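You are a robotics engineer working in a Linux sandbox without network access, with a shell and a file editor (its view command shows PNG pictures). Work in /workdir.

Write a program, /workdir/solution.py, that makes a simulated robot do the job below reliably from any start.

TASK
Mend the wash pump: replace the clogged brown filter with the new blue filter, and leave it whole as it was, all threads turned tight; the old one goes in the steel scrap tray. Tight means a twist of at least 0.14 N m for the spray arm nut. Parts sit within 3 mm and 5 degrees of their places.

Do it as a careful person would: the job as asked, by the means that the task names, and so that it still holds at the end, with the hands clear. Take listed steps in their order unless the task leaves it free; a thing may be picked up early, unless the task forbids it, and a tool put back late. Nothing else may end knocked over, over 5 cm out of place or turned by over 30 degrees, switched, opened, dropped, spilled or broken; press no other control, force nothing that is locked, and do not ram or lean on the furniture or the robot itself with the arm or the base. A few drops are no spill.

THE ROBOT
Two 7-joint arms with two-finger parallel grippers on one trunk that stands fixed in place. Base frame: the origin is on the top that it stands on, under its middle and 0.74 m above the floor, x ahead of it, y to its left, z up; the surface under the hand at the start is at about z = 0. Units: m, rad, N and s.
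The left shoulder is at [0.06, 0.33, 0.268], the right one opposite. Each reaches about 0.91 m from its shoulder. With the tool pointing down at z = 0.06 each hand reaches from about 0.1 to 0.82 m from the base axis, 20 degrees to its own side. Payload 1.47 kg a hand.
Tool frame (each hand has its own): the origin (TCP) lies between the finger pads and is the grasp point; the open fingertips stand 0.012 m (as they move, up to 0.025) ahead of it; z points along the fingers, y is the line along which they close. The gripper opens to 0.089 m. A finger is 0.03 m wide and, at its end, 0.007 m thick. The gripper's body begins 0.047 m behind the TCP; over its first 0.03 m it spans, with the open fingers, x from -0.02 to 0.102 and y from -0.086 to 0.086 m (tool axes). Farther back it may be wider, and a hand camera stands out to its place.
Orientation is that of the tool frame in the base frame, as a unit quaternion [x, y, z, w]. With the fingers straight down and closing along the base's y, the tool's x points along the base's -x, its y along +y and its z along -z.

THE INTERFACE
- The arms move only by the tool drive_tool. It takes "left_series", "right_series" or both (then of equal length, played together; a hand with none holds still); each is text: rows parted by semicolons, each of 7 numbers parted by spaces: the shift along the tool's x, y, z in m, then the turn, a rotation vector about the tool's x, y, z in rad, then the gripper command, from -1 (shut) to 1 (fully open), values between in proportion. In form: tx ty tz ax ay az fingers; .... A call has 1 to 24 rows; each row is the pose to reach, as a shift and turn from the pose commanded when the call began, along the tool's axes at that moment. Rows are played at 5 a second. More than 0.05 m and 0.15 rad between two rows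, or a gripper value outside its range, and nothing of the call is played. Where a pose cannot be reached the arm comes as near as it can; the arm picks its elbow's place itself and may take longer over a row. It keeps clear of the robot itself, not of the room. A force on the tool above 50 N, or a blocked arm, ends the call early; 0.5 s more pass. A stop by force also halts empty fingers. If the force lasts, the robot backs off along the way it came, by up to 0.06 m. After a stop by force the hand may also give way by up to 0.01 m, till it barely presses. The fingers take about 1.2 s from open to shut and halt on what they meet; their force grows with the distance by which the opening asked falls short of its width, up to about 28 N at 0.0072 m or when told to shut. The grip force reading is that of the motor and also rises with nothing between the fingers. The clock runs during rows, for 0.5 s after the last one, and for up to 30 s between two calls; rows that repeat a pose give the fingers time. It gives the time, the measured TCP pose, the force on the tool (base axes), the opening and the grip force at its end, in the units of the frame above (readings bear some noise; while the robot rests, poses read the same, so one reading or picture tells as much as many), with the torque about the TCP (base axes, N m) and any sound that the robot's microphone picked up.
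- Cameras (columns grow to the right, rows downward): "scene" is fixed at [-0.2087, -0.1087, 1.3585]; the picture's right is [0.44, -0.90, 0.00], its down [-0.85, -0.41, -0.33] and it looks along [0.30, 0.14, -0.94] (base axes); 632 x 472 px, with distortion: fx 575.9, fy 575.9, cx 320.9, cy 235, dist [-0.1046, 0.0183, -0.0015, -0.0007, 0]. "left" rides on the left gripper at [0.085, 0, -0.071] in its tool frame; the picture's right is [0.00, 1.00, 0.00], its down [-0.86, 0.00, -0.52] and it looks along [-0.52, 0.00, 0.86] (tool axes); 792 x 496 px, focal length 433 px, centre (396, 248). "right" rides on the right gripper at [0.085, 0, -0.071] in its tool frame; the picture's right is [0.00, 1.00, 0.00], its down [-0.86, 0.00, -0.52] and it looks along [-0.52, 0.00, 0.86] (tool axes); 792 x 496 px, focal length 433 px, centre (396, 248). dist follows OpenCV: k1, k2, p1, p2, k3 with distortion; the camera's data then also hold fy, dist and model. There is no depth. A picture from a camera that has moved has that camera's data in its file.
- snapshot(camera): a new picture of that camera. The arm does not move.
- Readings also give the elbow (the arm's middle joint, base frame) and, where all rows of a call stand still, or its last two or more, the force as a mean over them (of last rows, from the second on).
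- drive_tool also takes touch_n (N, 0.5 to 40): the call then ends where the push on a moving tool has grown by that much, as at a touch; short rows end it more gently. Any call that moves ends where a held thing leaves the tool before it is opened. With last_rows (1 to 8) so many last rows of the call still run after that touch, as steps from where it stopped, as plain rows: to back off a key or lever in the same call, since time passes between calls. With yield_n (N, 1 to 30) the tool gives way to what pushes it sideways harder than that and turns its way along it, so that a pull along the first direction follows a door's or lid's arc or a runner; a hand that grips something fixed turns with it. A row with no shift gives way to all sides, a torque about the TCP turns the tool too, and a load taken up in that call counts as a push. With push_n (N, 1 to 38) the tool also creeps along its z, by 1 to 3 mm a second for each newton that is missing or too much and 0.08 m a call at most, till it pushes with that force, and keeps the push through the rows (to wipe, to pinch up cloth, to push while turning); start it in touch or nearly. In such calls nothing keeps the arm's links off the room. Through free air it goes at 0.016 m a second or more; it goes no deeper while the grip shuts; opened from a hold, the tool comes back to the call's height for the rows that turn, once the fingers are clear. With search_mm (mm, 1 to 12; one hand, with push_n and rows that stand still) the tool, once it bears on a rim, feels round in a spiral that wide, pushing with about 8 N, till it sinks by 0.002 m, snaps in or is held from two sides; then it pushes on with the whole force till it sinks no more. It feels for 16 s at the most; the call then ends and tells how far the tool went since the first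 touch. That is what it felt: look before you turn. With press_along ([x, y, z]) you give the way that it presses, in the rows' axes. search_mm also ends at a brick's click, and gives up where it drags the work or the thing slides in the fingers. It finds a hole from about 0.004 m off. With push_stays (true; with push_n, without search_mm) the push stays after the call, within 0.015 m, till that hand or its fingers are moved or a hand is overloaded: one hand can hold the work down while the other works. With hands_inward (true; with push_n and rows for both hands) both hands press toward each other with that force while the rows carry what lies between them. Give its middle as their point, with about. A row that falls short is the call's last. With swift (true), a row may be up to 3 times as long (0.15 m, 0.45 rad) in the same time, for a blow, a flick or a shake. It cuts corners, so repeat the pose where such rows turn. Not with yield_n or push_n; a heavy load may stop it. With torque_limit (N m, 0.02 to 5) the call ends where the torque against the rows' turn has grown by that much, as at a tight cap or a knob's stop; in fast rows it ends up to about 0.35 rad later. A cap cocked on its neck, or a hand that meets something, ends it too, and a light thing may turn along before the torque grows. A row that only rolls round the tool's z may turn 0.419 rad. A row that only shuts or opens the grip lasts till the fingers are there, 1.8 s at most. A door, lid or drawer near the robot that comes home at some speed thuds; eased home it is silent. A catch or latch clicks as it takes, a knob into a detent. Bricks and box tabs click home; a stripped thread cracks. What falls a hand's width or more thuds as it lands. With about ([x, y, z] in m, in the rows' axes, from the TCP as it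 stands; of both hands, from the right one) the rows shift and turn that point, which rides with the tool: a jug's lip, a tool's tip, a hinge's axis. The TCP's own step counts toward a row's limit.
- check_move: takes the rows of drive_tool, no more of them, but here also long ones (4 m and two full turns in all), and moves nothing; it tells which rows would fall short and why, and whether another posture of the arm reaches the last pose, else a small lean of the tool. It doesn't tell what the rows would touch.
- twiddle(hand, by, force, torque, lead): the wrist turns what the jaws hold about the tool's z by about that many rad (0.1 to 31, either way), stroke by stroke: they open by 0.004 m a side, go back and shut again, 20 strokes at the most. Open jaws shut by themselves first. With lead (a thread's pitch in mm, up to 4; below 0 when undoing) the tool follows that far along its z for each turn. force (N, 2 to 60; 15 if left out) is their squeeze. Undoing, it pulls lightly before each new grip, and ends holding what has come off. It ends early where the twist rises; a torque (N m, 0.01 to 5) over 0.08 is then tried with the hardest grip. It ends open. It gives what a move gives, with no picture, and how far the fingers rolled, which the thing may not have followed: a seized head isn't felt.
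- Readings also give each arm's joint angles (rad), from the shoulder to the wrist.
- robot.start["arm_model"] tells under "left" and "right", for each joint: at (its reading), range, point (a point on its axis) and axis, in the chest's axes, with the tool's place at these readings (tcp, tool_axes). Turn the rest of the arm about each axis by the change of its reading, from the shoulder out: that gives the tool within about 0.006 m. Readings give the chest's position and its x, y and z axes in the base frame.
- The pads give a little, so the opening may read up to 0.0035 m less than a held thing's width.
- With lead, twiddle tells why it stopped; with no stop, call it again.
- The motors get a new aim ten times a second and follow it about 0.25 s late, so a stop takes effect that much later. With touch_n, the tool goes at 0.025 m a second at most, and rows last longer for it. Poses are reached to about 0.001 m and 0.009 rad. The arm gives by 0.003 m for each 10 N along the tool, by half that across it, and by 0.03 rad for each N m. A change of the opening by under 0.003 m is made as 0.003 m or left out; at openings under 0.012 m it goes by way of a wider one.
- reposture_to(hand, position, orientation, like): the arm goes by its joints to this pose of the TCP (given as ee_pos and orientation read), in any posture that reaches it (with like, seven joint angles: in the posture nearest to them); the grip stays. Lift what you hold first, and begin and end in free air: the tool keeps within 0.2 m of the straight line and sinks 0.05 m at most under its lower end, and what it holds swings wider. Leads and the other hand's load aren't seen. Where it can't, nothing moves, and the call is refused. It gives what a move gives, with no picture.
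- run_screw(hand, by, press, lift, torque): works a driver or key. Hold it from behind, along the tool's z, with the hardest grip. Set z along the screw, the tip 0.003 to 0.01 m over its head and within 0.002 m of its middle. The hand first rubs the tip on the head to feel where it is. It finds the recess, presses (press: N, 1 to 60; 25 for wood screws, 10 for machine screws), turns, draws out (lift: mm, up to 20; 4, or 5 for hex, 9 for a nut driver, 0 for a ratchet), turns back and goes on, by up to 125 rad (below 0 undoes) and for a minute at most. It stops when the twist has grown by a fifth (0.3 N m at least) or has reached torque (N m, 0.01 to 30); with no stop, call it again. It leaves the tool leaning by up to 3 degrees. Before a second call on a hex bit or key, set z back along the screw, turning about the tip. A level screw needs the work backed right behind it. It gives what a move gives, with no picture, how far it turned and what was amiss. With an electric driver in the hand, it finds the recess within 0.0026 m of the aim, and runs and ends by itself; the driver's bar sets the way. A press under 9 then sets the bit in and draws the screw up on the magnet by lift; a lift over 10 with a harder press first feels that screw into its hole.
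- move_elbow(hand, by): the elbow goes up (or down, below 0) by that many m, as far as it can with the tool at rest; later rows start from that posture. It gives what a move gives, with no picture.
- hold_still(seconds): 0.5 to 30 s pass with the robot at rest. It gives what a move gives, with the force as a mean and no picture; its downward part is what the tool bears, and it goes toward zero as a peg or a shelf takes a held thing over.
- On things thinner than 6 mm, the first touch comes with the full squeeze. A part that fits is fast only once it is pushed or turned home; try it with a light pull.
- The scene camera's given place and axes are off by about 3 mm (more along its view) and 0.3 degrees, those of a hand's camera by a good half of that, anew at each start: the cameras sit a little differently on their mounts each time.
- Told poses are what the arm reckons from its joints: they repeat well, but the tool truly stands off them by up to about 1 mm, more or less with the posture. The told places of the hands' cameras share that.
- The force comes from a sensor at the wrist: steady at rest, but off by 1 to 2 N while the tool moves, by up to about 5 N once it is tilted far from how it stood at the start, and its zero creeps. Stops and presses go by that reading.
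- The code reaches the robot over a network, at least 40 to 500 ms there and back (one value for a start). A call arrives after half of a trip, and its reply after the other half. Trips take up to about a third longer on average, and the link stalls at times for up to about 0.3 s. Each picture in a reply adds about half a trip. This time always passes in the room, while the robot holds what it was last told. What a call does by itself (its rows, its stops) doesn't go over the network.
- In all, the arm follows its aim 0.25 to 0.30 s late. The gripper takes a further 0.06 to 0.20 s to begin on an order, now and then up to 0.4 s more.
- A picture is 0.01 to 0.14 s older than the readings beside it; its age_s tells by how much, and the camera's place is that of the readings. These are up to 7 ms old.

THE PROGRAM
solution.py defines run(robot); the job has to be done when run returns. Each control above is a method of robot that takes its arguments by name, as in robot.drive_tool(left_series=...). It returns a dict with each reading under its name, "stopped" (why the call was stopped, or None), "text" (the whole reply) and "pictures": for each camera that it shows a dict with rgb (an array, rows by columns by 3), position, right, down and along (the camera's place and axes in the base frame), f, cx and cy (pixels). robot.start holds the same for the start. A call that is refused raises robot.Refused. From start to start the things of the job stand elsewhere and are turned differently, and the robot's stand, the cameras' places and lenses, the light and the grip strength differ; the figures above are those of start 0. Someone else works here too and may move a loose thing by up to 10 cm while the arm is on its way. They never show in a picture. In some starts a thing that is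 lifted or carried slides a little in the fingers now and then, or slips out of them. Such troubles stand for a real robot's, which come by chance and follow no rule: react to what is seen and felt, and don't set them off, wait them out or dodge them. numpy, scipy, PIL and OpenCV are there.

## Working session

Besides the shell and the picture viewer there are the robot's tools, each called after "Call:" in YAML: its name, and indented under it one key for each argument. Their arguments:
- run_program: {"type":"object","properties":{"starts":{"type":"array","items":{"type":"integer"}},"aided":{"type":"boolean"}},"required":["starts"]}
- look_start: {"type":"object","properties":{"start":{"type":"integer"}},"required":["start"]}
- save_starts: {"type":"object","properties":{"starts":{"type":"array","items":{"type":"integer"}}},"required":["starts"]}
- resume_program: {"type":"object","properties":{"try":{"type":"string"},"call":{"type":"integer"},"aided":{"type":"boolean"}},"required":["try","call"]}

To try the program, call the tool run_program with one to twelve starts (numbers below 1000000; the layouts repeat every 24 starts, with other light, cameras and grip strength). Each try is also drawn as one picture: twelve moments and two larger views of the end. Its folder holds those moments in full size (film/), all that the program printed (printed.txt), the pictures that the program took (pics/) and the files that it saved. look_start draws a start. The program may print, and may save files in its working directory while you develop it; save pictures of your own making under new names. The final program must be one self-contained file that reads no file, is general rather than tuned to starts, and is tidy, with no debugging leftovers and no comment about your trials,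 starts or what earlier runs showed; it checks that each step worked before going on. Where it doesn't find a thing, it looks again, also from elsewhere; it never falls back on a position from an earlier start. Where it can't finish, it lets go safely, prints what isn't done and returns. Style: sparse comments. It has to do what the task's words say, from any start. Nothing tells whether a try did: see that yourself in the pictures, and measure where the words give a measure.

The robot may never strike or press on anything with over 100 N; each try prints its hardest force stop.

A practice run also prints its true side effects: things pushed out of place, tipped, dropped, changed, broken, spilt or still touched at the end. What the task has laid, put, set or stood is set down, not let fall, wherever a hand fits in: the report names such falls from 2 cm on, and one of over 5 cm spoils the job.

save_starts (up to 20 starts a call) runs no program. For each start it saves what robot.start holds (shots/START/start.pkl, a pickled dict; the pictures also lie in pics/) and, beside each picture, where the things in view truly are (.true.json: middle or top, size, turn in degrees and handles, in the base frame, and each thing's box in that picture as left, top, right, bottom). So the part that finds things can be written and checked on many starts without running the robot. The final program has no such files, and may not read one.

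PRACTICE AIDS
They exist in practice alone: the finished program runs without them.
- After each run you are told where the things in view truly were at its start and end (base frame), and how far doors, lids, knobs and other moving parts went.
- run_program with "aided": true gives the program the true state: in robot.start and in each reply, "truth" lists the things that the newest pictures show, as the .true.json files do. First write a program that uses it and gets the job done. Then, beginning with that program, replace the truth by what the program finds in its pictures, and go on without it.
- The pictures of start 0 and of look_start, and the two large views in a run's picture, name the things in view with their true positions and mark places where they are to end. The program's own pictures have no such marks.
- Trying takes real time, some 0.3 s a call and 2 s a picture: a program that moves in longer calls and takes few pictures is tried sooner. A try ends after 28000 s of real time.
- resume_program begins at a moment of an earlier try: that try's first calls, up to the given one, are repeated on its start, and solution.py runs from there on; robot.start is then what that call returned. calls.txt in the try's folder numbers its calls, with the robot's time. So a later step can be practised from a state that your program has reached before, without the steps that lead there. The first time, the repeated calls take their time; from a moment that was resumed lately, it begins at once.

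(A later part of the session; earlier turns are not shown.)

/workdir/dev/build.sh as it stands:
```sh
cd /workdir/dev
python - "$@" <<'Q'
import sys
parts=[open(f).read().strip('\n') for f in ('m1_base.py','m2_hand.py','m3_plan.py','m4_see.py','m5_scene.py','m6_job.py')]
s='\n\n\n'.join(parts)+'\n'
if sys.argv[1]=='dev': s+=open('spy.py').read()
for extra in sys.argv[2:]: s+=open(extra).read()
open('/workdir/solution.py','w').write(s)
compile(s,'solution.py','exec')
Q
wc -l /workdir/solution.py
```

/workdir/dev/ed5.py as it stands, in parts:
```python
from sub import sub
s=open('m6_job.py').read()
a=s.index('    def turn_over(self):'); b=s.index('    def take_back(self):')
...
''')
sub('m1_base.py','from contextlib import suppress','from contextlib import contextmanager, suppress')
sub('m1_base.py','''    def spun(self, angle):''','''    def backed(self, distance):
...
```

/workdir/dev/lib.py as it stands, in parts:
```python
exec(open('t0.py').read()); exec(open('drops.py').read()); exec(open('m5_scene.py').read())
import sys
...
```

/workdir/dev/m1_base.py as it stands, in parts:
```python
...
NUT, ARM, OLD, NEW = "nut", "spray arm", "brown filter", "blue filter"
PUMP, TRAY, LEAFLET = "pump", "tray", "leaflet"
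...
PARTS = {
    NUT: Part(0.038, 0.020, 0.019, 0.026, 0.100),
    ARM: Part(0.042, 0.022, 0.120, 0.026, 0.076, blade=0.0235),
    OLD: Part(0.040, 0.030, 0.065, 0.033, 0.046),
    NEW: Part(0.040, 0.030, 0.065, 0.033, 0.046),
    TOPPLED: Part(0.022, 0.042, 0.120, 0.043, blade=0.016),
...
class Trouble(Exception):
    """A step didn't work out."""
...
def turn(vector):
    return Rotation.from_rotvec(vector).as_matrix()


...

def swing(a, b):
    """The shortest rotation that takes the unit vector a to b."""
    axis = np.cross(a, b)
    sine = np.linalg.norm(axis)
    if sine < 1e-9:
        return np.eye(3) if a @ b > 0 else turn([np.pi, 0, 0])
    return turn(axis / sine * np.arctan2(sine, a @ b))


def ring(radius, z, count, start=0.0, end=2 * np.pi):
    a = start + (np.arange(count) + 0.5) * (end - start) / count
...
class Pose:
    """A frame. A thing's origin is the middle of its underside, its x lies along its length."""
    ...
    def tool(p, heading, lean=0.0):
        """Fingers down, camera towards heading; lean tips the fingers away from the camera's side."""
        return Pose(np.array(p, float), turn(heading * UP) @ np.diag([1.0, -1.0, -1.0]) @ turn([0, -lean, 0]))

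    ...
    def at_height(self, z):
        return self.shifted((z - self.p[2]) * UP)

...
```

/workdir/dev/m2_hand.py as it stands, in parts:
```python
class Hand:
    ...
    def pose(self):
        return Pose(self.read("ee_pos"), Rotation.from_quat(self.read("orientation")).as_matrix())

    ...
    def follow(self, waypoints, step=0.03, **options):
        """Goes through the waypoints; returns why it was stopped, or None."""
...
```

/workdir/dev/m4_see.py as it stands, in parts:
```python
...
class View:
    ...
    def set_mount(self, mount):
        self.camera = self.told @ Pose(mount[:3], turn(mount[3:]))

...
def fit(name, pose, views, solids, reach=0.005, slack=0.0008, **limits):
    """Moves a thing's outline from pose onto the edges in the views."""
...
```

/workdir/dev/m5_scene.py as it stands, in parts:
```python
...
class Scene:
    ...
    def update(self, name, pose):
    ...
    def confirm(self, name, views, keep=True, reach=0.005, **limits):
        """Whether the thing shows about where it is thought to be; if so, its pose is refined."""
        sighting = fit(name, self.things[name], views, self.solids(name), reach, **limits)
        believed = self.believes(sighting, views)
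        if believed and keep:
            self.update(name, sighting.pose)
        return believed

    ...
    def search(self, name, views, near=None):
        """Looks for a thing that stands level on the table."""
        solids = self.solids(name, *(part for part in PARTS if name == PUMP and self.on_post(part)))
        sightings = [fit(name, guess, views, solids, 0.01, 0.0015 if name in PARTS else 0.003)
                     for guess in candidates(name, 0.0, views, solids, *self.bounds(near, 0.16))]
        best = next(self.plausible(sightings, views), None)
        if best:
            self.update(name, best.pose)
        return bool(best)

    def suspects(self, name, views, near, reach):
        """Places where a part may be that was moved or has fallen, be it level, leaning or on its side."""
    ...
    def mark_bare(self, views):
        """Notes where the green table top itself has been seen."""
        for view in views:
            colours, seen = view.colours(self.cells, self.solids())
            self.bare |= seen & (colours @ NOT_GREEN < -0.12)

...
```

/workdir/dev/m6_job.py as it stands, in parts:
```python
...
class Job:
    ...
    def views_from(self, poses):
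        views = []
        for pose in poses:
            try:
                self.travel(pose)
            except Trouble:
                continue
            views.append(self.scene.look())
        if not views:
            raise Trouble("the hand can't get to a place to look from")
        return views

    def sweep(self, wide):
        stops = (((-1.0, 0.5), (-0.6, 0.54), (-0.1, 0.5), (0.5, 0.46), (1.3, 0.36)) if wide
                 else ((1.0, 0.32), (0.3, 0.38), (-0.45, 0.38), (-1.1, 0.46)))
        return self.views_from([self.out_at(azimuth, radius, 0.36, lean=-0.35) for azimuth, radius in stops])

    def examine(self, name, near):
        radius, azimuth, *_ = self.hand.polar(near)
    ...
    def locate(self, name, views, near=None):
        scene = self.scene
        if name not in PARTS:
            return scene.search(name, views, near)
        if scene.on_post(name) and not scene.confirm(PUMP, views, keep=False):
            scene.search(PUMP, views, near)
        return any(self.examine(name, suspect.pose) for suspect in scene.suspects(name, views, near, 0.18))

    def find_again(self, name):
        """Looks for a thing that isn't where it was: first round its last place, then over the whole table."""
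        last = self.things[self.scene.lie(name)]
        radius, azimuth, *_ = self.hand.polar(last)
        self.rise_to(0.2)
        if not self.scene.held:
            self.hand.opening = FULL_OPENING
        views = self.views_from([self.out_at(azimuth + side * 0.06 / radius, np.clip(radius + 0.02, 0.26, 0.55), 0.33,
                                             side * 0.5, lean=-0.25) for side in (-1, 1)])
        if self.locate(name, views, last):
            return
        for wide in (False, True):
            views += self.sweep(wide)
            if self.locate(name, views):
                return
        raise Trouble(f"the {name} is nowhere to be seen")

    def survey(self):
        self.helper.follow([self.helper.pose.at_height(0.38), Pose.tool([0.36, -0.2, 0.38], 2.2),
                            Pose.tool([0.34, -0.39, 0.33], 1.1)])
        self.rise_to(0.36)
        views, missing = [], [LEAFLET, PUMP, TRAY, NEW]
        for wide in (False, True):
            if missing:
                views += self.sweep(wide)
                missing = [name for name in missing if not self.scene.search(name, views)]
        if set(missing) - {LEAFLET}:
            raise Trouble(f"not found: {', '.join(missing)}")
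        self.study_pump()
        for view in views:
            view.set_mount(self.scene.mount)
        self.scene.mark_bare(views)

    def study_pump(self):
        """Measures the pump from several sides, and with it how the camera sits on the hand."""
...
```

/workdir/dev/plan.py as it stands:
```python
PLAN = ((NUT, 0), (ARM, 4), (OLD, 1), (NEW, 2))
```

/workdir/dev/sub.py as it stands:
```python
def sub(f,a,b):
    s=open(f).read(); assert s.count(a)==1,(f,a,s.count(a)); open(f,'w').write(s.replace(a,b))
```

```bash
cd /workdir/dev; cp -r . /tmp/dev_backup_v2 2>/dev/null; cat > ed6.py <<'E'
from sub import sub
sub('m1_base.py','''def swing(a, b):
    """The shortest rotation that takes the unit vector a to b."""
    axis = np.cross(a, b)
    sine = np.linalg.norm(axis)
    if sine < 1e-9:
        return np.eye(3) if a @ b > 0 else turn([np.pi, 0, 0])
    return turn(axis / sine * np.arctan2(sine, a @ b))


''','')
sub('m5_scene.py','''        """Looks for a thing that stands level on the table."""
''','''        """Looks for a thing that stands level on the table, with slack for a camera that isn't calibrated yet."""
''')
sub('m5_scene.py','''fit(name, guess, views, solids, 0.01, 0.0015 if name in PARTS else 0.003)''','''fit(name, guess, views, solids, 0.015, 0.006)''')
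sub('m5_scene.py','''            self.update(name, best.pose)
        return bool(best)
''','''            self.update(name, best.pose)
            self.confirm(name, views, slack=0.0015)
        return bool(best)
''')
sub('m6_job.py','''        if self.locate(name, views, last):
            return
        for wide in (False, True):
            views += self.sweep(wide)
''','''        if not self.locate(name, views, last):
            self.find_anywhere(name, views)

    def find_anywhere(self, name, views=()):
        for wide in (False, True):
            views = [*views, *self.sweep(wide)]
''')
sub('m6_job.py','''        self.helper.follow([self.helper.pose.at_height(0.38), Pose.tool([0.36, -0.2, 0.38], 2.2),''','''        scene = self.scene
        self.helper.follow([self.helper.pose.at_height(0.38), Pose.tool([0.36, -0.2, 0.38], 2.2),''')
sub('m6_job.py','''        views, missing = [], [LEAFLET, PUMP, TRAY, NEW]
        for wide in (False, True):
            if missing:
                views += self.sweep(wide)
                missing = [name for name in missing if not self.scene.search(name, views)]
        if set(missing) - {LEAFLET}:
            raise Trouble(f"not found: {', '.join(missing)}")
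        self.study_pump()
        for view in views:
            view.set_mount(self.scene.mount)
        self.scene.mark_bare(views)
''','''        views = []
        for wide in (False, True):
            views += self.sweep(wide)
            if scene.search(LEAFLET, views):
                break
        if not scene.search(PUMP, views):
            self.find_anywhere(PUMP)
        self.study_pump()
        for view in views:
            view.set_mount(scene.mount)
        if LEAFLET in self.things:
            scene.confirm(LEAFLET, views, reach=0.012, slack=0.002)
        for name in (TRAY, NEW):
            if not scene.search(name, views):
                self.find_anywhere(name)
        scene.mark_bare(views)
''')
E
python ed6.py && grep -n "swing" m*.py spy.py drop2.py plan.py; cat spy.py; cat sub.py
```

```text
# ---- development logging only ----
import json as _json, builtins as _b, time as _time, traceback as _tb, inspect as _insp
_NAMES = {'spray arm nut': NUT, 'white spray arm': ARM, 'clogged brown filter': OLD, 'blue filter': NEW, 'wash pump': PUMP, 'steel scrap tray': TRAY, 'leaflet': LEAFLET}
_S = dict(clock=0, truth={}, centre={}, log=[], n=0, job=None)
def _t(*a): open('trace.txt', 'a').write('%4d %6.1f ' % (_S['n'], _S['clock']) + ' '.join(str(x) for x in a) + '\n')
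def print(*a): _t('PRINT', *a); _b.print(*a)
def _where():
    return '>'.join(f.function for f in _insp.stack(0)[::-1] if f.function in vars(Job) and f.function not in ('transfer', 'move', 'feel_to'))
class _Spy:
    def __init__(s, r): s.r = r; s.start = r.start; s.Refused = r.Refused
    def __getattr__(s, k):
        def call(**kw):
            _S['n'] += 1
            r = getattr(s.r, k)(**kw)
            if 'left_ee_pos' in r:
                _S['clock'] = r['clock']
                open('calls2.txt', 'a').write(f"{_S['n']} {k} {_where()} t={r['clock']} {r['left_ee_pos']} q={r['left_joint angles']} F={r['left_ft_force']} T={r['left_wrist_torque']} w={r['left_gripper_width']} {'R %s %s %s %s' % (r['right_ee_pos'], r['right_joint angles'], r['right_ft_force'], r['right_gripper_width']) if 'right_series' in kw else ''} {(r['stopped'] or '')[:90]} {[l for l in r['text'].split(chr(10)) if 'sound' in l or 'heard' in l]}\n")
            elif k == 'check_move' and 'fall short' in r['text']: _t('check_move', r['text'][:200].replace('\n', ' '))
            if k == 'snapshot':
                j = _S['job']; pic = r['pictures'][kw['camera']]; name = 'd%03d_%s' % (len(_S['log']), _where().replace('>', '-'))
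                for t in r.get('truth', []):
                    n = _NAMES.get(t['name'])
                    if n:
                        p = Pose.flat(t['centre'][0], t['centre'][1], t['foot_top_z'][0], np.radians(t['yaw']))
                        _S['centre'][n] = np.array(t['centre']); _S['truth'][n] = (p @ Pose.flat(-0.009, 0, 0) if n == PUMP else p, t['tilt'])
                cv2.imwrite(name + '.jpg', pic['rgb'][:, :, ::-1], [1, 97])
                _S['log'].append(dict(name=name, cam='left', held=j.scene.held, truth=r.get('truth', []), tcp=j.hand.pose.p.tolist(), R=j.hand.pose.R.tolist(), width=j.hand.width, mount=j.scene.mount.tolist(),
                                      believed={n: [p.p.tolist(), p.R.tolist()] for n, p in j.things.items()}, pic={a: np.asarray(v).tolist() for a, v in pic.items() if a != 'rgb'}))
                _json.dump(_S['log'], open('log.json', 'w'))
                _t('look', name)
            return r
        return call
def _err(n, p):
    m = ARM if n == TOPPLED else n
    if m not in _S['truth']: return p.p.round(4)
    q, tilt = _S['truth'][m]
    if tilt > 3 and n in PARTS: q = Pose(_S['centre'][m] - p.R[:, 2] * PARTS[n].height / 2, q.R)
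    return f'{p.p.round(4)} err {((p.p - q.p) * 1000).round(1)} yaw {np.degrees(wrap(2 * (p.yaw - q.yaw))) / 2 * (n not in (NUT, OLD, NEW)):.1f} tilt {np.degrees(p.tilt):.1f}/{tilt}'
def _wrap(cls, name, after):
    f = getattr(cls, name)
    def g(self, *a, **k):
        r = f(self, *a, **k); after(self, r, *a, **k); return r
    setattr(cls, name, g)
_wrap(Scene, 'believes', lambda s, r, si, v: _S.get('quiet') or _t('   ', 'yes' if r else 'NO ', si.name, 'sup %.2f seen %.2f doubt %.2f' % (si.support, si.seen, si.doubt * 1000), _err(si.name, si.pose)))
_wrap(Scene, 'measure_grip', lambda s, r, v: _t('    grip', s.held, (s.in_hand.p * 1000).round(1), _err(s.held, s.hand.pose @ s.in_hand)))
_wrap(Scene, 'calibrate', lambda s, r, v: _t('mount', (s.mount * 1000).round(1)))
_wrap(Job, 'lower', lambda s, r, p: _t('lower', s.scene.held, round(r * 1000, 1), s.hand.read('ft_force')))
_wrap(Job, 'parking_place', lambda s, r, n: _t('parking', n, r.p, round(np.degrees(r.yaw))))
_wrap(Job, 'turn_nut', lambda s, r, *a, **k: _t('turn', round(a[0], 2), s.things[NUT].p[2].round(4), s.hand.read('ft_force'), s.hand.read('wrist_torque'), (r or '')[:70]))
_wrap(Job, 'draw_tight', lambda s, r: _t('tight', r, s.hand.read('wrist_torque')))
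_wrap(Hand, 'feel_for_hole', lambda s, r: print('hole search'))
_wrap(Hand, 'reposture', lambda s, r, *a, **k: _t('reposture', s.side, s.read('joint angles'), s.reading['stopped']))
_wrap(Job, 'find_again', lambda s, r, n: print('found again', s.scene.lie(n), _err(s.scene.lie(n), s.things[s.scene.lie(n)]), 'up' if s.scene.arm_upright else 'DOWN'))
_sus = Scene.suspects
def _suspects(s, *a):
    _S['quiet'] = True; t0 = _time.time(); r = _sus(s, *a); _S['quiet'] = False
    _t('suspects %.0fs' % (_time.time() - t0), *['\n          %s %.2f %.1f %s' % (x.name, x.support, x.seen, _err(x.name, x.pose)) for x in r]); return r
Scene.suspects = _suspects
_wrap(Scene, 'shows_nozzles', lambda s, r, v: _t('nozzles', r))
_wrap(Job, 'plan_grasp', lambda s, r, n: _t('grasp', n, r.tool.p, 'tilt %.2f' % (np.pi - r.tool.tilt), r.opening))
_wrap(Job, 'turn_over', lambda s, r: print('turned over'))
_wrap(Job, 'meeting_place', lambda s, r: _t('meet', r[0].p))
_wrap(Job, '__init__', lambda s, r, robot: _S.update(job=s))
_run = run
def run(robot):
    np.set_printoptions(suppress=True, precision=4)
    _run(_Spy(robot))
def sub(f,a,b):
    s=open(f).read(); assert s.count(a)==1,(f,a,s.count(a)); open(f,'w').write(s.replace(a,b))
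```

```bash
cd /workdir/dev; bash build.sh dev; grep -l "" ../runs/*/printed.txt | wc -l; for r in 013 014 015 016 017 018 019 020 021 022 023 024 025 026 027 028 029; do echo -n "$r: "; ls -d ../runs/${r}_* 2>/dev/null | wc -l | tr '\n' ' '; f=$(ls -d ../runs/${r}_* | head -1); grep -c "DROP\|PLAN" $f/solution.py | tr '\n' ' '; cat ../runs/${r}_*/printed.txt | grep -o "the [a-z ]* slipped" | sort | uniq -c | tr '\n' ';'; echo; done
```

```text
1526 /workdir/solution.py
119
013: 1 0 
014: 12 0       1 the spray arm slipped;
015: 12 0       1 the blue filter slipped;      4 the spray arm slipped;
016: 10 1       1 the blue filter slipped;
017: 2 0 
018: 2 2       5 the spray arm slipped;
019: 4 2      14 the spray arm slipped;
020: 2 0 
021: 6 2      21 the spray arm slipped;
022: 8 0 
023: 6 2      16 the blue filter slipped;     12 the brown filter slipped;
024: 1 0 
025: 8 2      12 the nut slipped;     10 the spray arm slipped;
026: 8 2      14 the blue filter slipped;      7 the brown filter slipped;     30 the spray arm slipped;
027: 1 0 
028: 1 0 
029: 11 0       1 the blue filter slipped;      2 the spray arm slipped;
```

Call:
run_program:
  starts: [102,114,115,116,117,118,119,120,121,122,123,124]
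  aided: false

```text
start 102: the program ran to its end; ended at 618 s after 415 calls; force stops 0; side effects: none; picture: runs/030_start102/film.png
truly, at the start (base frame, m): blue filter middle [0.231, 0.382, 0.015], turned -83.0 degrees; white spray arm middle [0.17, 0.15, 0.087], turned -90.0 degrees; spray arm nut middle [0.17, 0.15, 0.11], turned -90.0 degrees; clogged brown filter middle [0.17, 0.15, 0.061], turned -90.0 degrees; pump scrap top [0.2, -0.16, 0.004], turned -90.0 degrees; leaflet middle [0.475, 0.122, 0.133], turned -102.0 degrees; wash pump middle [0.17, 0.141, 0.057], turned -90.0 degrees; steel scrap tray middle [0.2, -0.16, 0.011], turned -90.0 degrees
truly, at the end (base frame, m): blue filter middle [0.17, 0.149, 0.061], turned 166.0 degrees; white spray arm middle [0.17, 0.149, 0.087], turned -90.0 degrees; spray arm nut middle [0.169, 0.15, 0.11], turned -74.0 degrees; clogged brown filter middle [0.2, -0.161, 0.019], turned -105.0 degrees; pump scrap top [0.2, -0.16, 0.004], turned -90.0 degrees; wash pump middle [0.169, 0.142, 0.057], turned -90.0 degrees; leaflet middle [0.475, 0.122, 0.133], turned -102.0 degrees; steel scrap tray middle [0.2, -0.16, 0.011], turned -90.0 degrees
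Trying again: the blue filter slipped out of the fingers.
found again blue filter [0.2297 0.3802 0.    ] up
Trying again: the blue filter slipped out of the fingers.
found again blue filter [0.253  0.3332 0.    ] up
found again spray arm [0.3867 0.5513 0.    ] up
The pump has its new filter, the nut is tight and the old filter is in the tray.

start 114: the program ran to its end; ended at 450 s after 324 calls; force stops 0; side effects: none; picture: runs/030_start114/film.png
truly, at the start (base frame, m): blue filter middle [0.301, 0.419, 0.015], turned 8.0 degrees; white spray arm middle [0.17, 0.15, 0.087], turned -90.0 degrees; spray arm nut middle [0.17, 0.15, 0.11], turned -90.0 degrees; clogged brown filter middle [0.17, 0.15, 0.061], turned -90.0 degrees; pump scrap top [0.2, -0.16, 0.004], turned -90.0 degrees; leaflet middle [0.45, 0.06, 0.133], turned -96.0 degrees; wash pump middle [0.17, 0.141, 0.057], turned -90.0 degrees
truly, at the end (base frame, m): blue filter middle [0.17, 0.152, 0.061], turned -72.0 degrees; white spray arm middle [0.17, 0.151, 0.087], turned -90.0 degrees; spray arm nut middle [0.17, 0.151, 0.11], turned -87.0 degrees; clogged brown filter middle [0.201, -0.161, 0.019], turned -106.0 degrees; pump scrap top [0.2, -0.16, 0.004], turned -90.0 degrees; wash pump middle [0.17, 0.143, 0.057], turned -90.0 degrees; leaflet middle [0.45, 0.06, 0.133], turned -96.0 degrees; steel scrap tray middle [0.2, -0.16, 0.011], turned -90.0 degrees
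The pump has its new filter, the nut is tight and the old filter is in the tray.

start 115: the program ran to its end; ended at 471 s after 333 calls; force stops 0; side effects: none; picture: runs/030_start115/film.png
truly, at the start (base frame, m): blue filter middle [0.205, 0.473, 0.015], turned -125.0 degrees; white spray arm middle [0.17, 0.15, 0.087], turned -90.0 degrees; spray arm nut middle [0.17, 0.15, 0.11], turned -90.0 degrees; clogged brown filter middle [0.17, 0.15, 0.061], turned -90.0 degrees; pump scrap top [0.2, -0.16, 0.004], turned -90.0 degrees; leaflet middle [0.534, 0.094, 0.133], turned -87.0 degrees; wash pump middle [0.17, 0.141, 0.057], turned -90.0 degrees; steel scrap tray middle [0.2, -0.16, 0.011], turned -90.0 degrees
truly, at the end (base frame, m): blue filter middle [0.17, 0.15, 0.061], turned 136.0 degrees; white spray arm middle [0.171, 0.149, 0.087], turned -90.0 degrees; spray arm nut middle [0.17, 0.15, 0.11], turned -74.0 degrees; clogged brown filter middle [0.201, -0.161, 0.019], turned -106.0 degrees; pump scrap top [0.2, -0.16, 0.004], turned -90.0 degrees; wash pump middle [0.17, 0.141, 0.057], turned -90.0 degrees; leaflet middle [0.534, 0.094, 0.133], turned -87.0 degrees; steel scrap tray middle [0.2, -0.16, 0.011], turned -90.0 degrees
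The pump has its new filter, the nut is tight and the old filter is in the tray.

start 116: the program ran to its end; ended at 875 s after 451 calls; force stops 0; side effects: none; picture: runs/030_start116/film.png
truly, at the start (base frame, m): blue filter middle [0.163, 0.484, 0.015], turned 123.0 degrees; white spray arm middle [0.17, 0.15, 0.087], turned -90.0 degrees; spray arm nut middle [0.17, 0.15, 0.11], turned -90.0 degrees; clogged brown filter middle [0.17, 0.15, 0.061], turned -90.0 degrees; leaflet middle [0.447, 0.041, 0.133], turned -93.0 degrees; wash pump middle [0.17, 0.141, 0.057], turned -90.0 degrees
truly, at the end (base frame, m): blue filter middle [0.171, 0.15, 0.061], turned 8.0 degrees; white spray arm middle [0.17, 0.15, 0.087], turned -90.0 degrees; spray arm nut middle [0.17, 0.15, 0.11], turned -86.0 degrees; clogged brown filter middle [0.2, -0.161, 0.019], turned -106.0 degrees; pump scrap top [0.2, -0.16, 0.004], turned -90.0 degrees; wash pump middle [0.17, 0.142, 0.057], turned -90.0 degrees; leaflet middle [0.447, 0.041, 0.133], turned -93.0 degrees; steel scrap tray middle [0.2, -0.16, 0.011], turned -90.0 degrees
found again spray arm [0.4279 0.3346 0.    ] up
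Trying again: the spray arm slipped out of the fingers.
found again spray arm [0.4286 0.3331 0.    ] up
Trying again: the spray arm slipped out of the fingers.
found again spray arm [0.4178 0.3197 0.    ] up
found again spray arm [0.3714 0.3707 0.    ] up
The pump has its new filter, the nut is tight and the old filter is in the tray.

start 117: the program ran to its end; ended at 436 s after 316 calls; force stops 0; side effects: none; picture: runs/030_start117/film.png
truly, at the start (base frame, m): blue filter middle [0.294, 0.394, 0.015], turned 69.0 degrees; white spray arm middle [0.17, 0.15, 0.087], turned -90.0 degrees; spray arm nut middle [0.17, 0.15, 0.11], turned -90.0 degrees; clogged brown filter middle [0.17, 0.15, 0.061], turned -90.0 degrees; pump scrap top [0.2, -0.16, 0.004], turned -90.0 degrees; leaflet middle [0.52, 0.093, 0.133], turned -86.0 degrees
truly, at the end (base frame, m): blue filter middle [0.171, 0.15, 0.061], turned -5.0 degrees; white spray arm middle [0.17, 0.149, 0.087], turned -90.0 degrees; spray arm nut middle [0.17, 0.15, 0.11], turned -85.0 degrees; clogged brown filter middle [0.201, -0.161, 0.019], turned -106.0 degrees; pump scrap top [0.2, -0.16, 0.004], turned -90.0 degrees; wash pump middle [0.17, 0.142, 0.057], turned -90.0 degrees; leaflet middle [0.52, 0.093, 0.133], turned -86.0 degrees; steel scrap tray middle [0.2, -0.16, 0.011], turned -90.0 degrees
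The pump has its new filter, the nut is tight and the old filter is in the tray.

start 118: the program ran to its end; ended at 439 s after 320 calls; force stops 0; side effects: none; picture: runs/030_start118/film.png
truly, at the start (base frame, m): white spray arm middle [0.17, 0.15, 0.087], turned -90.0 degrees; spray arm nut middle [0.17, 0.15, 0.11], turned -90.0 degrees; clogged brown filter middle [0.17, 0.15, 0.061], turned -90.0 degrees; pump scrap top [0.2, -0.16, 0.004], turned -90.0 degrees; leaflet middle [0.436, 0.254, 0.133], turned -77.0 degrees; wash pump middle [0.17, 0.141, 0.057], turned -90.0 degrees
truly, at the end (base frame, m): blue filter middle [0.171, 0.151, 0.061], turned 105.0 degrees; white spray arm middle [0.17, 0.15, 0.087], turned -90.0 degrees; spray arm nut middle [0.17, 0.151, 0.11], turned -77.0 degrees; clogged brown filter middle [0.2, -0.161, 0.019], turned -105.0 degrees; pump scrap top [0.2, -0.16, 0.004], turned -90.0 degrees; wash pump middle [0.17, 0.142, 0.057], turned -90.0 degrees; leaflet middle [0.436, 0.254, 0.133], turned -77.0 degrees; steel scrap tray middle [0.2, -0.16, 0.011], turned -90.0 degrees
hole search
The pump has its new filter, the nut is tight and the old filter is in the tray.

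start 119: the program ran to its end; ended at 517 s after 337 calls; force stops 0; side effects: none; picture: runs/030_start119/film.png
truly, at the start (base frame, m): blue filter middle [0.295, 0.428, 0.015], turned -53.0 degrees; white spray arm middle [0.17, 0.15, 0.087], turned -90.0 degrees; spray arm nut middle [0.17, 0.15, 0.11], turned -90.0 degrees; clogged brown filter middle [0.17, 0.15, 0.061], turned -90.0 degrees; pump scrap top [0.2, -0.16, 0.004], turned -90.0 degrees; leaflet middle [0.523, 0.196, 0.133], turned -96.0 degrees; wash pump middle [0.17, 0.141, 0.057], turned -90.0 degrees; steel scrap tray middle [0.2, -0.16, 0.011], turned -90.0 degrees
truly, at the end (base frame, m): blue filter middle [0.171, 0.151, 0.061], turned -134.0 degrees; white spray arm middle [0.171, 0.153, 0.087], turned -90.0 degrees; spray arm nut middle [0.171, 0.152, 0.11], turned -64.0 degrees; clogged brown filter middle [0.201, -0.16, 0.019], turned -105.0 degrees; pump scrap top [0.2, -0.16, 0.004], turned -90.0 degrees; wash pump middle [0.171, 0.143, 0.057], turned -90.0 degrees; leaflet middle [0.523, 0.196, 0.133], turned -96.0 degrees; steel scrap tray middle [0.2, -0.16, 0.011], turned -90.0 degrees
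hole search
The pump has its new filter, the nut is tight and the old filter is in the tray.

start 120: the program ran to its end; ended at 476 s after 348 calls; force stops 0; side effects: none; picture: runs/030_start120/film.png
truly, at the start (base frame, m): blue filter middle [0.314, 0.475, 0.015], turned 3.0 degrees; white spray arm middle [0.17, 0.15, 0.087], turned -90.0 degrees; spray arm nut middle [0.17, 0.15, 0.11], turned -90.0 degrees; clogged brown filter middle [0.17, 0.15, 0.061], turned -90.0 degrees; pump scrap top [0.2, -0.16, 0.004], turned -90.0 degrees; leaflet middle [0.488, 0.162, 0.133], turned -91.0 degrees; wash pump middle [0.17, 0.141, 0.057], turned -90.0 degrees; steel scrap tray middle [0.2, -0.16, 0.011], turned -90.0 degrees
truly, at the end (base frame, m): blue filter middle [0.17, 0.15, 0.061], turned -86.0 degrees; white spray arm middle [0.17, 0.149, 0.087], turned -91.0 degrees; spray arm nut middle [0.17, 0.15, 0.11], turned -84.0 degrees; clogged brown filter middle [0.2, -0.162, 0.019], turned -105.0 degrees; pump scrap top [0.2, -0.16, 0.004], turned -90.0 degrees; wash pump middle [0.17, 0.141, 0.057], turned -90.0 degrees; leaflet middle [0.488, 0.162, 0.133], turned -91.0 degrees; steel scrap tray middle [0.2, -0.16, 0.011], turned -90.0 degrees
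The pump has its new filter, the nut is tight and the old filter is in the tray.

start 121: the program ran to its end; ended at 549 s after 339 calls; force stops 0; side effects: none; picture: runs/030_start121/film.png
truly, at the start (base frame, m): blue filter middle [0.143, 0.475, 0.015], turned 95.0 degrees; white spray arm middle [0.17, 0.15, 0.087], turned -90.0 degrees; spray arm nut middle [0.17, 0.15, 0.11], turned -90.0 degrees; clogged brown filter middle [0.17, 0.15, 0.061], turned -90.0 degrees; leaflet middle [0.475, 0.137, 0.133], turned -90.0 degrees; wash pump middle [0.17, 0.141, 0.057], turned -90.0 degrees; steel scrap tray middle [0.2, -0.16, 0.011], turned -90.0 degrees
truly, at the end (base frame, m): blue filter middle [0.17, 0.15, 0.061], turned -25.0 degrees; white spray arm middle [0.169, 0.15, 0.087], turned -90.0 degrees; spray arm nut middle [0.17, 0.15, 0.11], turned -83.0 degrees; clogged brown filter middle [0.2, -0.161, 0.019], turned -105.0 degrees; wash pump middle [0.17, 0.142, 0.057], turned -90.0 degrees; steel scrap tray middle [0.2, -0.16, 0.011], turned -90.0 degrees
The pump has its new filter, the nut is tight and the old filter is in the tray.

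start 122: the program ran to its end; ended at 470 s after 345 calls; force stops 0; side effects: none; picture: runs/030_start122/film.png
truly, at the start (base frame, m): blue filter middle [0.324, 0.421, 0.015], turned 3.0 degrees; white spray arm middle [0.17, 0.15, 0.087], turned -90.0 degrees; spray arm nut middle [0.17, 0.15, 0.11], turned -90.0 degrees; clogged brown filter middle [0.17, 0.15, 0.061], turned -90.0 degrees; pump scrap top [0.2, -0.16, 0.004], turned -90.0 degrees; leaflet middle [0.497, 0.098, 0.133], turned -100.0 degrees; wash pump middle [0.17, 0.141, 0.057], turned -90.0 degrees
truly, at the end (base frame, m): blue filter middle [0.17, 0.15, 0.061], turned -74.0 degrees; white spray arm middle [0.17, 0.149, 0.087], turned -90.0 degrees; spray arm nut middle [0.17, 0.15, 0.11], turned -86.0 degrees; clogged brown filter middle [0.2, -0.161, 0.019], turned -106.0 degrees; pump scrap top [0.2, -0.16, 0.004], turned -90.0 degrees; wash pump middle [0.17, 0.142, 0.057], turned -90.0 degrees; leaflet middle [0.497, 0.098, 0.133], turned -100.0 degrees; steel scrap tray middle [0.2, -0.16, 0.011], turned -90.0 degrees
The pump has its new filter, the nut is tight and the old filter is in the tray.

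start 123: the program ran to its end; ended at 510 s after 329 calls; force stops 0; side effects: none; picture: runs/030_start123/film.png
truly, at the start (base frame, m): white spray arm middle [0.17, 0.15, 0.087], turned -90.0 degrees; spray arm nut middle [0.17, 0.15, 0.11], turned -90.0 degrees; clogged brown filter middle [0.17, 0.15, 0.061], turned -90.0 degrees; pump scrap top [0.2, -0.16, 0.004], turned -90.0 degrees; leaflet middle [0.464, 0.213, 0.133], turned -86.0 degrees; wash pump middle [0.17, 0.141, 0.057], turned -90.0 degrees; steel scrap tray middle [0.2, -0.16, 0.011], turned -90.0 degrees
truly, at the end (base frame, m): blue filter middle [0.17, 0.151, 0.061], turned -4.0 degrees; white spray arm middle [0.171, 0.151, 0.087], turned -90.0 degrees; spray arm nut middle [0.171, 0.151, 0.11], turned -83.0 degrees; clogged brown filter middle [0.2, -0.161, 0.019], turned -106.0 degrees; pump scrap top [0.2, -0.16, 0.004], turned -90.0 degrees; wash pump middle [0.171, 0.142, 0.057], turned -90.0 degrees; leaflet middle [0.464, 0.213, 0.133], turned -86.0 degrees; steel scrap tray middle [0.2, -0.16, 0.011], turned -90.0 degrees
The pump has its new filter, the nut is tight and the old filter is in the tray.

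start 124: the program ran to its end; ended at 434 s after 328 calls; force stops 0; side effects: none; picture: runs/030_start124/film.png
truly, at the start (base frame, m): blue filter middle [0.151, 0.542, 0.015], turned 107.0 degrees; white spray arm middle [0.17, 0.15, 0.087], turned -90.0 degrees; spray arm nut middle [0.17, 0.15, 0.11], turned -90.0 degrees; clogged brown filter middle [0.17, 0.15, 0.061], turned -90.0 degrees; pump scrap top [0.2, -0.16, 0.004], turned -90.0 degrees; leaflet middle [0.475, 0.251, 0.133], turned -73.0 degrees
truly, at the end (base frame, m): blue filter middle [0.17, 0.15, 0.061], turned -18.0 degrees; white spray arm middle [0.17, 0.15, 0.087], turned -90.0 degrees; spray arm nut middle [0.17, 0.15, 0.11], turned -75.0 degrees; clogged brown filter middle [0.201, -0.161, 0.019], turned -109.0 degrees; pump scrap top [0.2, -0.16, 0.004], turned -90.0 degrees; wash pump middle [0.17, 0.142, 0.057], turned -90.0 degrees; leaflet middle [0.475, 0.251, 0.133], turned -73.0 degrees; steel scrap tray middle [0.2, -0.16, 0.011], turned -90.0 degrees
hole search
The pump has its new filter, the nut is tight and the old filter is in the tray.
```

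```bash
cd /workdir/runs; for s in 102 114 115 116 117 118 119 120 121 122 123 124; do echo "$s $(grep mount 030_start$s/trace.txt | cut -c13-) $(grep tight 030_start$s/trace.txt | grep -v PRINT | cut -c13-)"; done; for s in 118 119 124; do echo == $s; grep -B8 -A6 "hole search" 030_start$s/trace.txt | cut -c1-200; done; echo; tail -45 030_start119/trace.txt | cut -c1-220
```

```text
102 mount [-1.9 -0.1  4.1 -0.  -1.3  0. ]
turn 4.2 0.1 [-0.7  0.3  0.7] [-0.01  0.03 -0.1 ] stopped in row 7 (left hand): the torque grew by the amount asked; the tight True [ 0.   -0.05  0.6 ]
114 mount [-0.5  1.2  0.9 -0.5 -0.3  0. ]
turn 4.2 0.1 [-1.   0.7  0.6] [ 0.04 -0.04 -0.14] stopped in row 7 (left hand): the torque grew by the amount asked; the tight True [-0.05  0.01  0.32]
115 mount [ 0.7  0.8 -1.2 -1.7  1.4  0.6]
turn 4.2 0.1 [ 0.9 -1.7  0.6] [ 0.   -0.02 -0.12] stopped in row 7 (left hand): the torque grew by the amount asked; the tight True [ 0.   -0.06  0.46]
116 mount [-1.6 -0.5 -0.7  1.6 -0.   0.7]
turn 4.19 0.1 [-2.7  1.2  1.3] [ 0.11 -0.05 -0.1 ] stopped in row 7 (left hand): the torque grew by the amount asked; the tight True [-0.09 -0.06  0.25]
117 mount [ 1.2  1.4 -0.5  0.2  0.3 -0.3]
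turn 4.2 0.1 [ 4.2 -2.2  0.7] [-0.14  0.06 -0.16] stopped in row 7 (left hand): the torque grew by the amount asked; the tight True [-0.18  0.05  0.25]
118 mount [ 0.8  0.7  2.9 -1.   0.4 -0.1]
turn 4.21 0.1 [ 0.7 -0.7  0.6] [-0.04  0.09 -0.17] stopped in row 7 (left hand): the torque grew by the amount asked; the tight True [0.04 0.02 0.25]
119 mount [ 0.1 -1.2 -0.7  1.6 -0.1 -0.1]
turn 4.19 0.1 [ 1.8 -1.2 -0.3] [-0.07  0.1  -0.16] stopped in row 7 (left hand): the torque grew by the amount asked; the tight True [-0.05  0.26  0.35]
120 mount [-0.7  0.5 -2.6  1.5 -0.8 -0.1]
turn 4.2 0.1 [ 0.2 -0.8  0.3] [-0.02 -0.04 -0.09] stopped in row 7 (left hand): the torque grew by the amount asked; the tight True [ 0.06 -0.04  0.25]
121 mount [-1.3  0.6 -4.8 -0.5 -0.9 -0. ]
turn 4.2 0.1 [0.2 0.3 0.1] [ 0.06  0.05 -0.2 ] stopped in row 6 (left hand): the torque grew by the amount asked; the tight True [0.05 0.02 0.37]
122 mount [-0.2  0.1 -1.3  0.7  0.1  0.1]
turn 4.2 0.1 [ 1.7 -0.6  0.6] [-0.05 -0.14 -0.11] stopped in row 7 (left hand): the torque grew by the amount asked; the tight True [-0.03 -0.13  0.4 ]
123 mount [-1.2  2.6 -5.2 -1.5 -0.8 -0. ]
turn 4.2 0.1 [ 1.3 -0.5  1.6] [ 0.15 -0.01 -0.12] stopped in row 7 (left hand): the torque grew by the amount asked; the tight True [-0.01 -0.03  0.36]
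124 mount [-1.  -0.5  1.5  0.  -0.1  0.3]
turn 4.19 0.1 [ 0.6 -1.1  0. ] [ 0.04 -0.07 -0.15] stopped in row 7 (left hand): the torque grew by the amount asked; the tight True [ 0.09 -0.32  0.26]
== 118
 201  281.9     grip spray arm [-0.9 -0.8 25.6] [0.1701 0.1518 0.1267]
 201  281.9     yes pump sup 0.90 seen 0.32 doubt 0.19 [0.1707 0.1508 0.    ]
 206  287.8 lower spray arm 22.1 [-0.4 -0.1 -0.6]
 207  287.8 look d046_seat-thread_on
 207  287.8     grip spray arm [-0.4 -0.8 25.6] [0.1705 0.15   0.0981]
 208  288.9 lower spray arm 21.6 [-0.1 -0.1 -0.5]
 209  288.9 look d047_seat-thread_on
 209  288.9     grip spray arm [-0.5 -0.7 25.5] [0.1705 0.1502 0.0976]
 210  292.7 PRINT hole search
 211  293.8 lower spray arm 0.9 [-0.4  0.   0.7]
 214  296.2 look d048_seat
 214  296.2     yes pump sup 0.94 seen 0.54 doubt 0.16 [0.1708 0.1511 0.    ]
 214  296.2     yes spray arm sup 0.94 seen 0.81 doubt 0.32 [0.1703 0.1503 0.0762]
 214  296.2 grasp nut [0.    0.    0.026] tilt 0.00 0.054
 217  299.5 look d049_fetch-take-approach-still_there
== 119
 210  318.8     grip spray arm [-0.7  0.8 25.2] [0.1696 0.1511 0.1274]
 210  318.8     yes pump sup 0.91 seen 0.36 doubt 0.20 [0.1692 0.1503 0.    ]
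 215  325.4 lower spray arm 21.7 [ 0.3  0.  -0.9]
 216  325.4 look d046_seat-thread_on
 216  325.4     grip spray arm [-0.4  0.6 25.6] [0.1699 0.1499 0.0973]
 217  327.0 lower spray arm 20.8 [ 0.1  0.  -1. ]
 218  327.0 look d047_seat-thread_on
 218  327.0     grip spray arm [-0.3  0.6 25.6] [0.1698 0.15   0.0968]
 219  346.4 PRINT hole search
 220  347.5 lower spray arm -0.2 [-0.8 -2.5 -0.2]
 223  350.3 look d048_seat
 223  350.3     yes pump sup 0.90 seen 0.50 doubt 0.16 [0.1703 0.152  0.    ]
 223  350.3     yes spray arm sup 0.85 seen 0.82 doubt 0.36 [0.1703 0.1528 0.0757]
 223  350.3 grasp nut [0.    0.    0.026] tilt 0.00 0.054
 226  354.9 look d049_fetch-take-approach-still_there
== 124
 229  303.7     grip nut [-0.2  0.  26.3] [0.1689 0.1501 0.126 ]
 229  303.7     yes pump sup 0.80 seen 0.54 doubt 0.17 [0.1688 0.15   0.    ]
 234  308.6 lower nut 3.1 [0.2 1.  0.9]
 235  308.6 look d052_screw_on-thread_on
 235  308.6     grip nut [-0.2  0.  26.5] [0.1687 0.1497 0.1129]
 236  309.8 lower nut 2.9 [0.1 0.6 1.2]
 237  309.8 look d053_screw_on-thread_on
 237  309.8     grip nut [-0.2  0.  26.5] [0.1688 0.1497 0.1129]
 238  314.9 PRINT hole search
 239  315.8 lower nut 0.2 [0.  0.1 0. ]
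 240  318.0 turn 2.1 0.1094 [ 6.5 -3.7 -2.8] [ 0.04 -0.1  -0.01] 
 243  322.4 look d054_screw_on-regrip
 243  322.4     yes pump sup 0.89 seen 0.51 doubt 0.14 [0.1687 0.1497 0.    ]
 247  328.2 turn 4.2 0.1082 [ 3.2  0.2 -0.4] [0.03 0.   0.02] 
 250  332.1 look d055_screw_on-regrip

 228  356.5     yes nut sup 0.69 seen 1.00 doubt 0.16 [0.3096 0.1691 0.    ]
 230  359.6 look d051_fetch-take-approach-still_there
 230  359.6     yes nut sup 0.63 seen 1.00 doubt 0.14 [0.3093 0.1694 0.    ]
 233  363.7 look d052_fetch-take
 233  363.7     grip nut [-0.4  0.  25.8] [0.3094 0.169  0.0296]
 236  367.2 look d053_screw_on-thread_on-bring_over
 236  367.2     grip nut [-0.4  0.  24.9] [0.1698 0.1524 0.128 ]
 236  367.2     yes pump sup 0.89 seen 0.54 doubt 0.14 [0.1702 0.152  0.    ]
 241  373.3 lower nut 1.1 [-0.1  0.1  0.2]
 242  375.3 turn 2.1 0.1094 [-0.1 -0.8 -0.2] [0.21 0.   0.03] 
 245  379.6 look d054_screw_on-regrip
 245  379.6     yes pump sup 0.90 seen 0.51 doubt 0.14 [0.1704 0.1516 0.    ]
 248  386.0 turn 4.2 0.1082 [2.5 4.8 1.1] [ 0.14 -0.03  0.  ] 
 251  390.7 look d055_screw_on-regrip
 251  390.7     yes pump sup 0.78 seen 0.51 doubt 0.15 [0.1702 0.1517 0.    ]
 255  397.5 turn 4.2 0.1071 [ 5.8  0.9 -0.3] [ 0.07 -0.16  0.03] 
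 258  402.3 look d056_screw_on-regrip
 258  402.3     yes pump sup 0.81 seen 0.51 doubt 0.14 [0.1704 0.1516 0.    ]
 263  410.3 turn 4.2 0.1059 [ 5.4  4.2 -0.3] [ 0.09 -0.15 -0.01] 
 266  415.0 look d057_screw_on-regrip
 266  415.0     yes pump sup 0.90 seen 0.51 doubt 0.15 [0.1704 0.1515 0.    ]
 271  422.8 turn 4.2 0.1047 [2.1 4.4 1.9] [ 0.05 -0.11  0.03] 
 274  427.7 look d058_screw_on-regrip
 274  427.7     yes pump sup 0.88 seen 0.52 doubt 0.14 [0.1703 0.1515 0.    ]
 279  436.0 turn 4.2 0.1036 [ 2.6  1.3 -0.1] [ 0.05 -0.04  0.02] 
 282  440.3 look d059_screw_on-regrip
 282  440.3     yes pump sup 0.81 seen 0.53 doubt 0.14 [0.1703 0.1517 0.    ]
 287  448.1 turn 4.2 0.1024 [2.5 1.8 1.1] [-0.47  0.    0.03] 
 290  452.5 look d060_screw_on-regrip
 290  452.5     yes pump sup 0.90 seen 0.54 doubt 0.15 [0.1702 0.1514 0.    ]
 295  460.3 turn 4.21 0.1012 [5.3 3.5 0. ] [ 0.04 -0.15  0.02] 
 298  465.1 look d061_screw_on-regrip
 298  465.1     yes pump sup 0.91 seen 0.54 doubt 0.14 [0.1701 0.1514 0.0001]
 303  472.9 turn 4.2 0.1 [4.6 2.3 1.5] [ 0.01 -0.18  0.03] 
 306  477.6 look d062_screw_on-regrip
 306  477.6     yes pump sup 0.87 seen 0.57 doubt 0.14 [0.1704 0.1516 0.0001]
 311  484.4 turn 4.19 0.1 [ 1.8 -1.2 -0.3] [-0.07  0.1  -0.16] stopped in row 7 (left hand): the torque grew by the amount asked; the
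 324  496.9 tight True [-0.05  0.26  0.35]
 330  505.4 look d063_inspect-views_from
 330  505.4     yes brown filter sup 0.85 seen 1.00 doubt 0.18 [ 0.2    -0.1597  0.0005]
 333  510.4 look d064_inspect-views_from
 336  514.5 look d065_inspect-views_from
 336  514.5     yes pump sup 0.94 seen 1.44 doubt 0.11 [0.1704 0.1517 0.0001]
 336  514.5     yes blue filter sup 0.96 seen 1.33 doubt 0.11 [0.1707 0.151  0.046 ]
 336  514.5 PRINT The pump has its new filter, the nut is tight and the old filter is in the tray.
```

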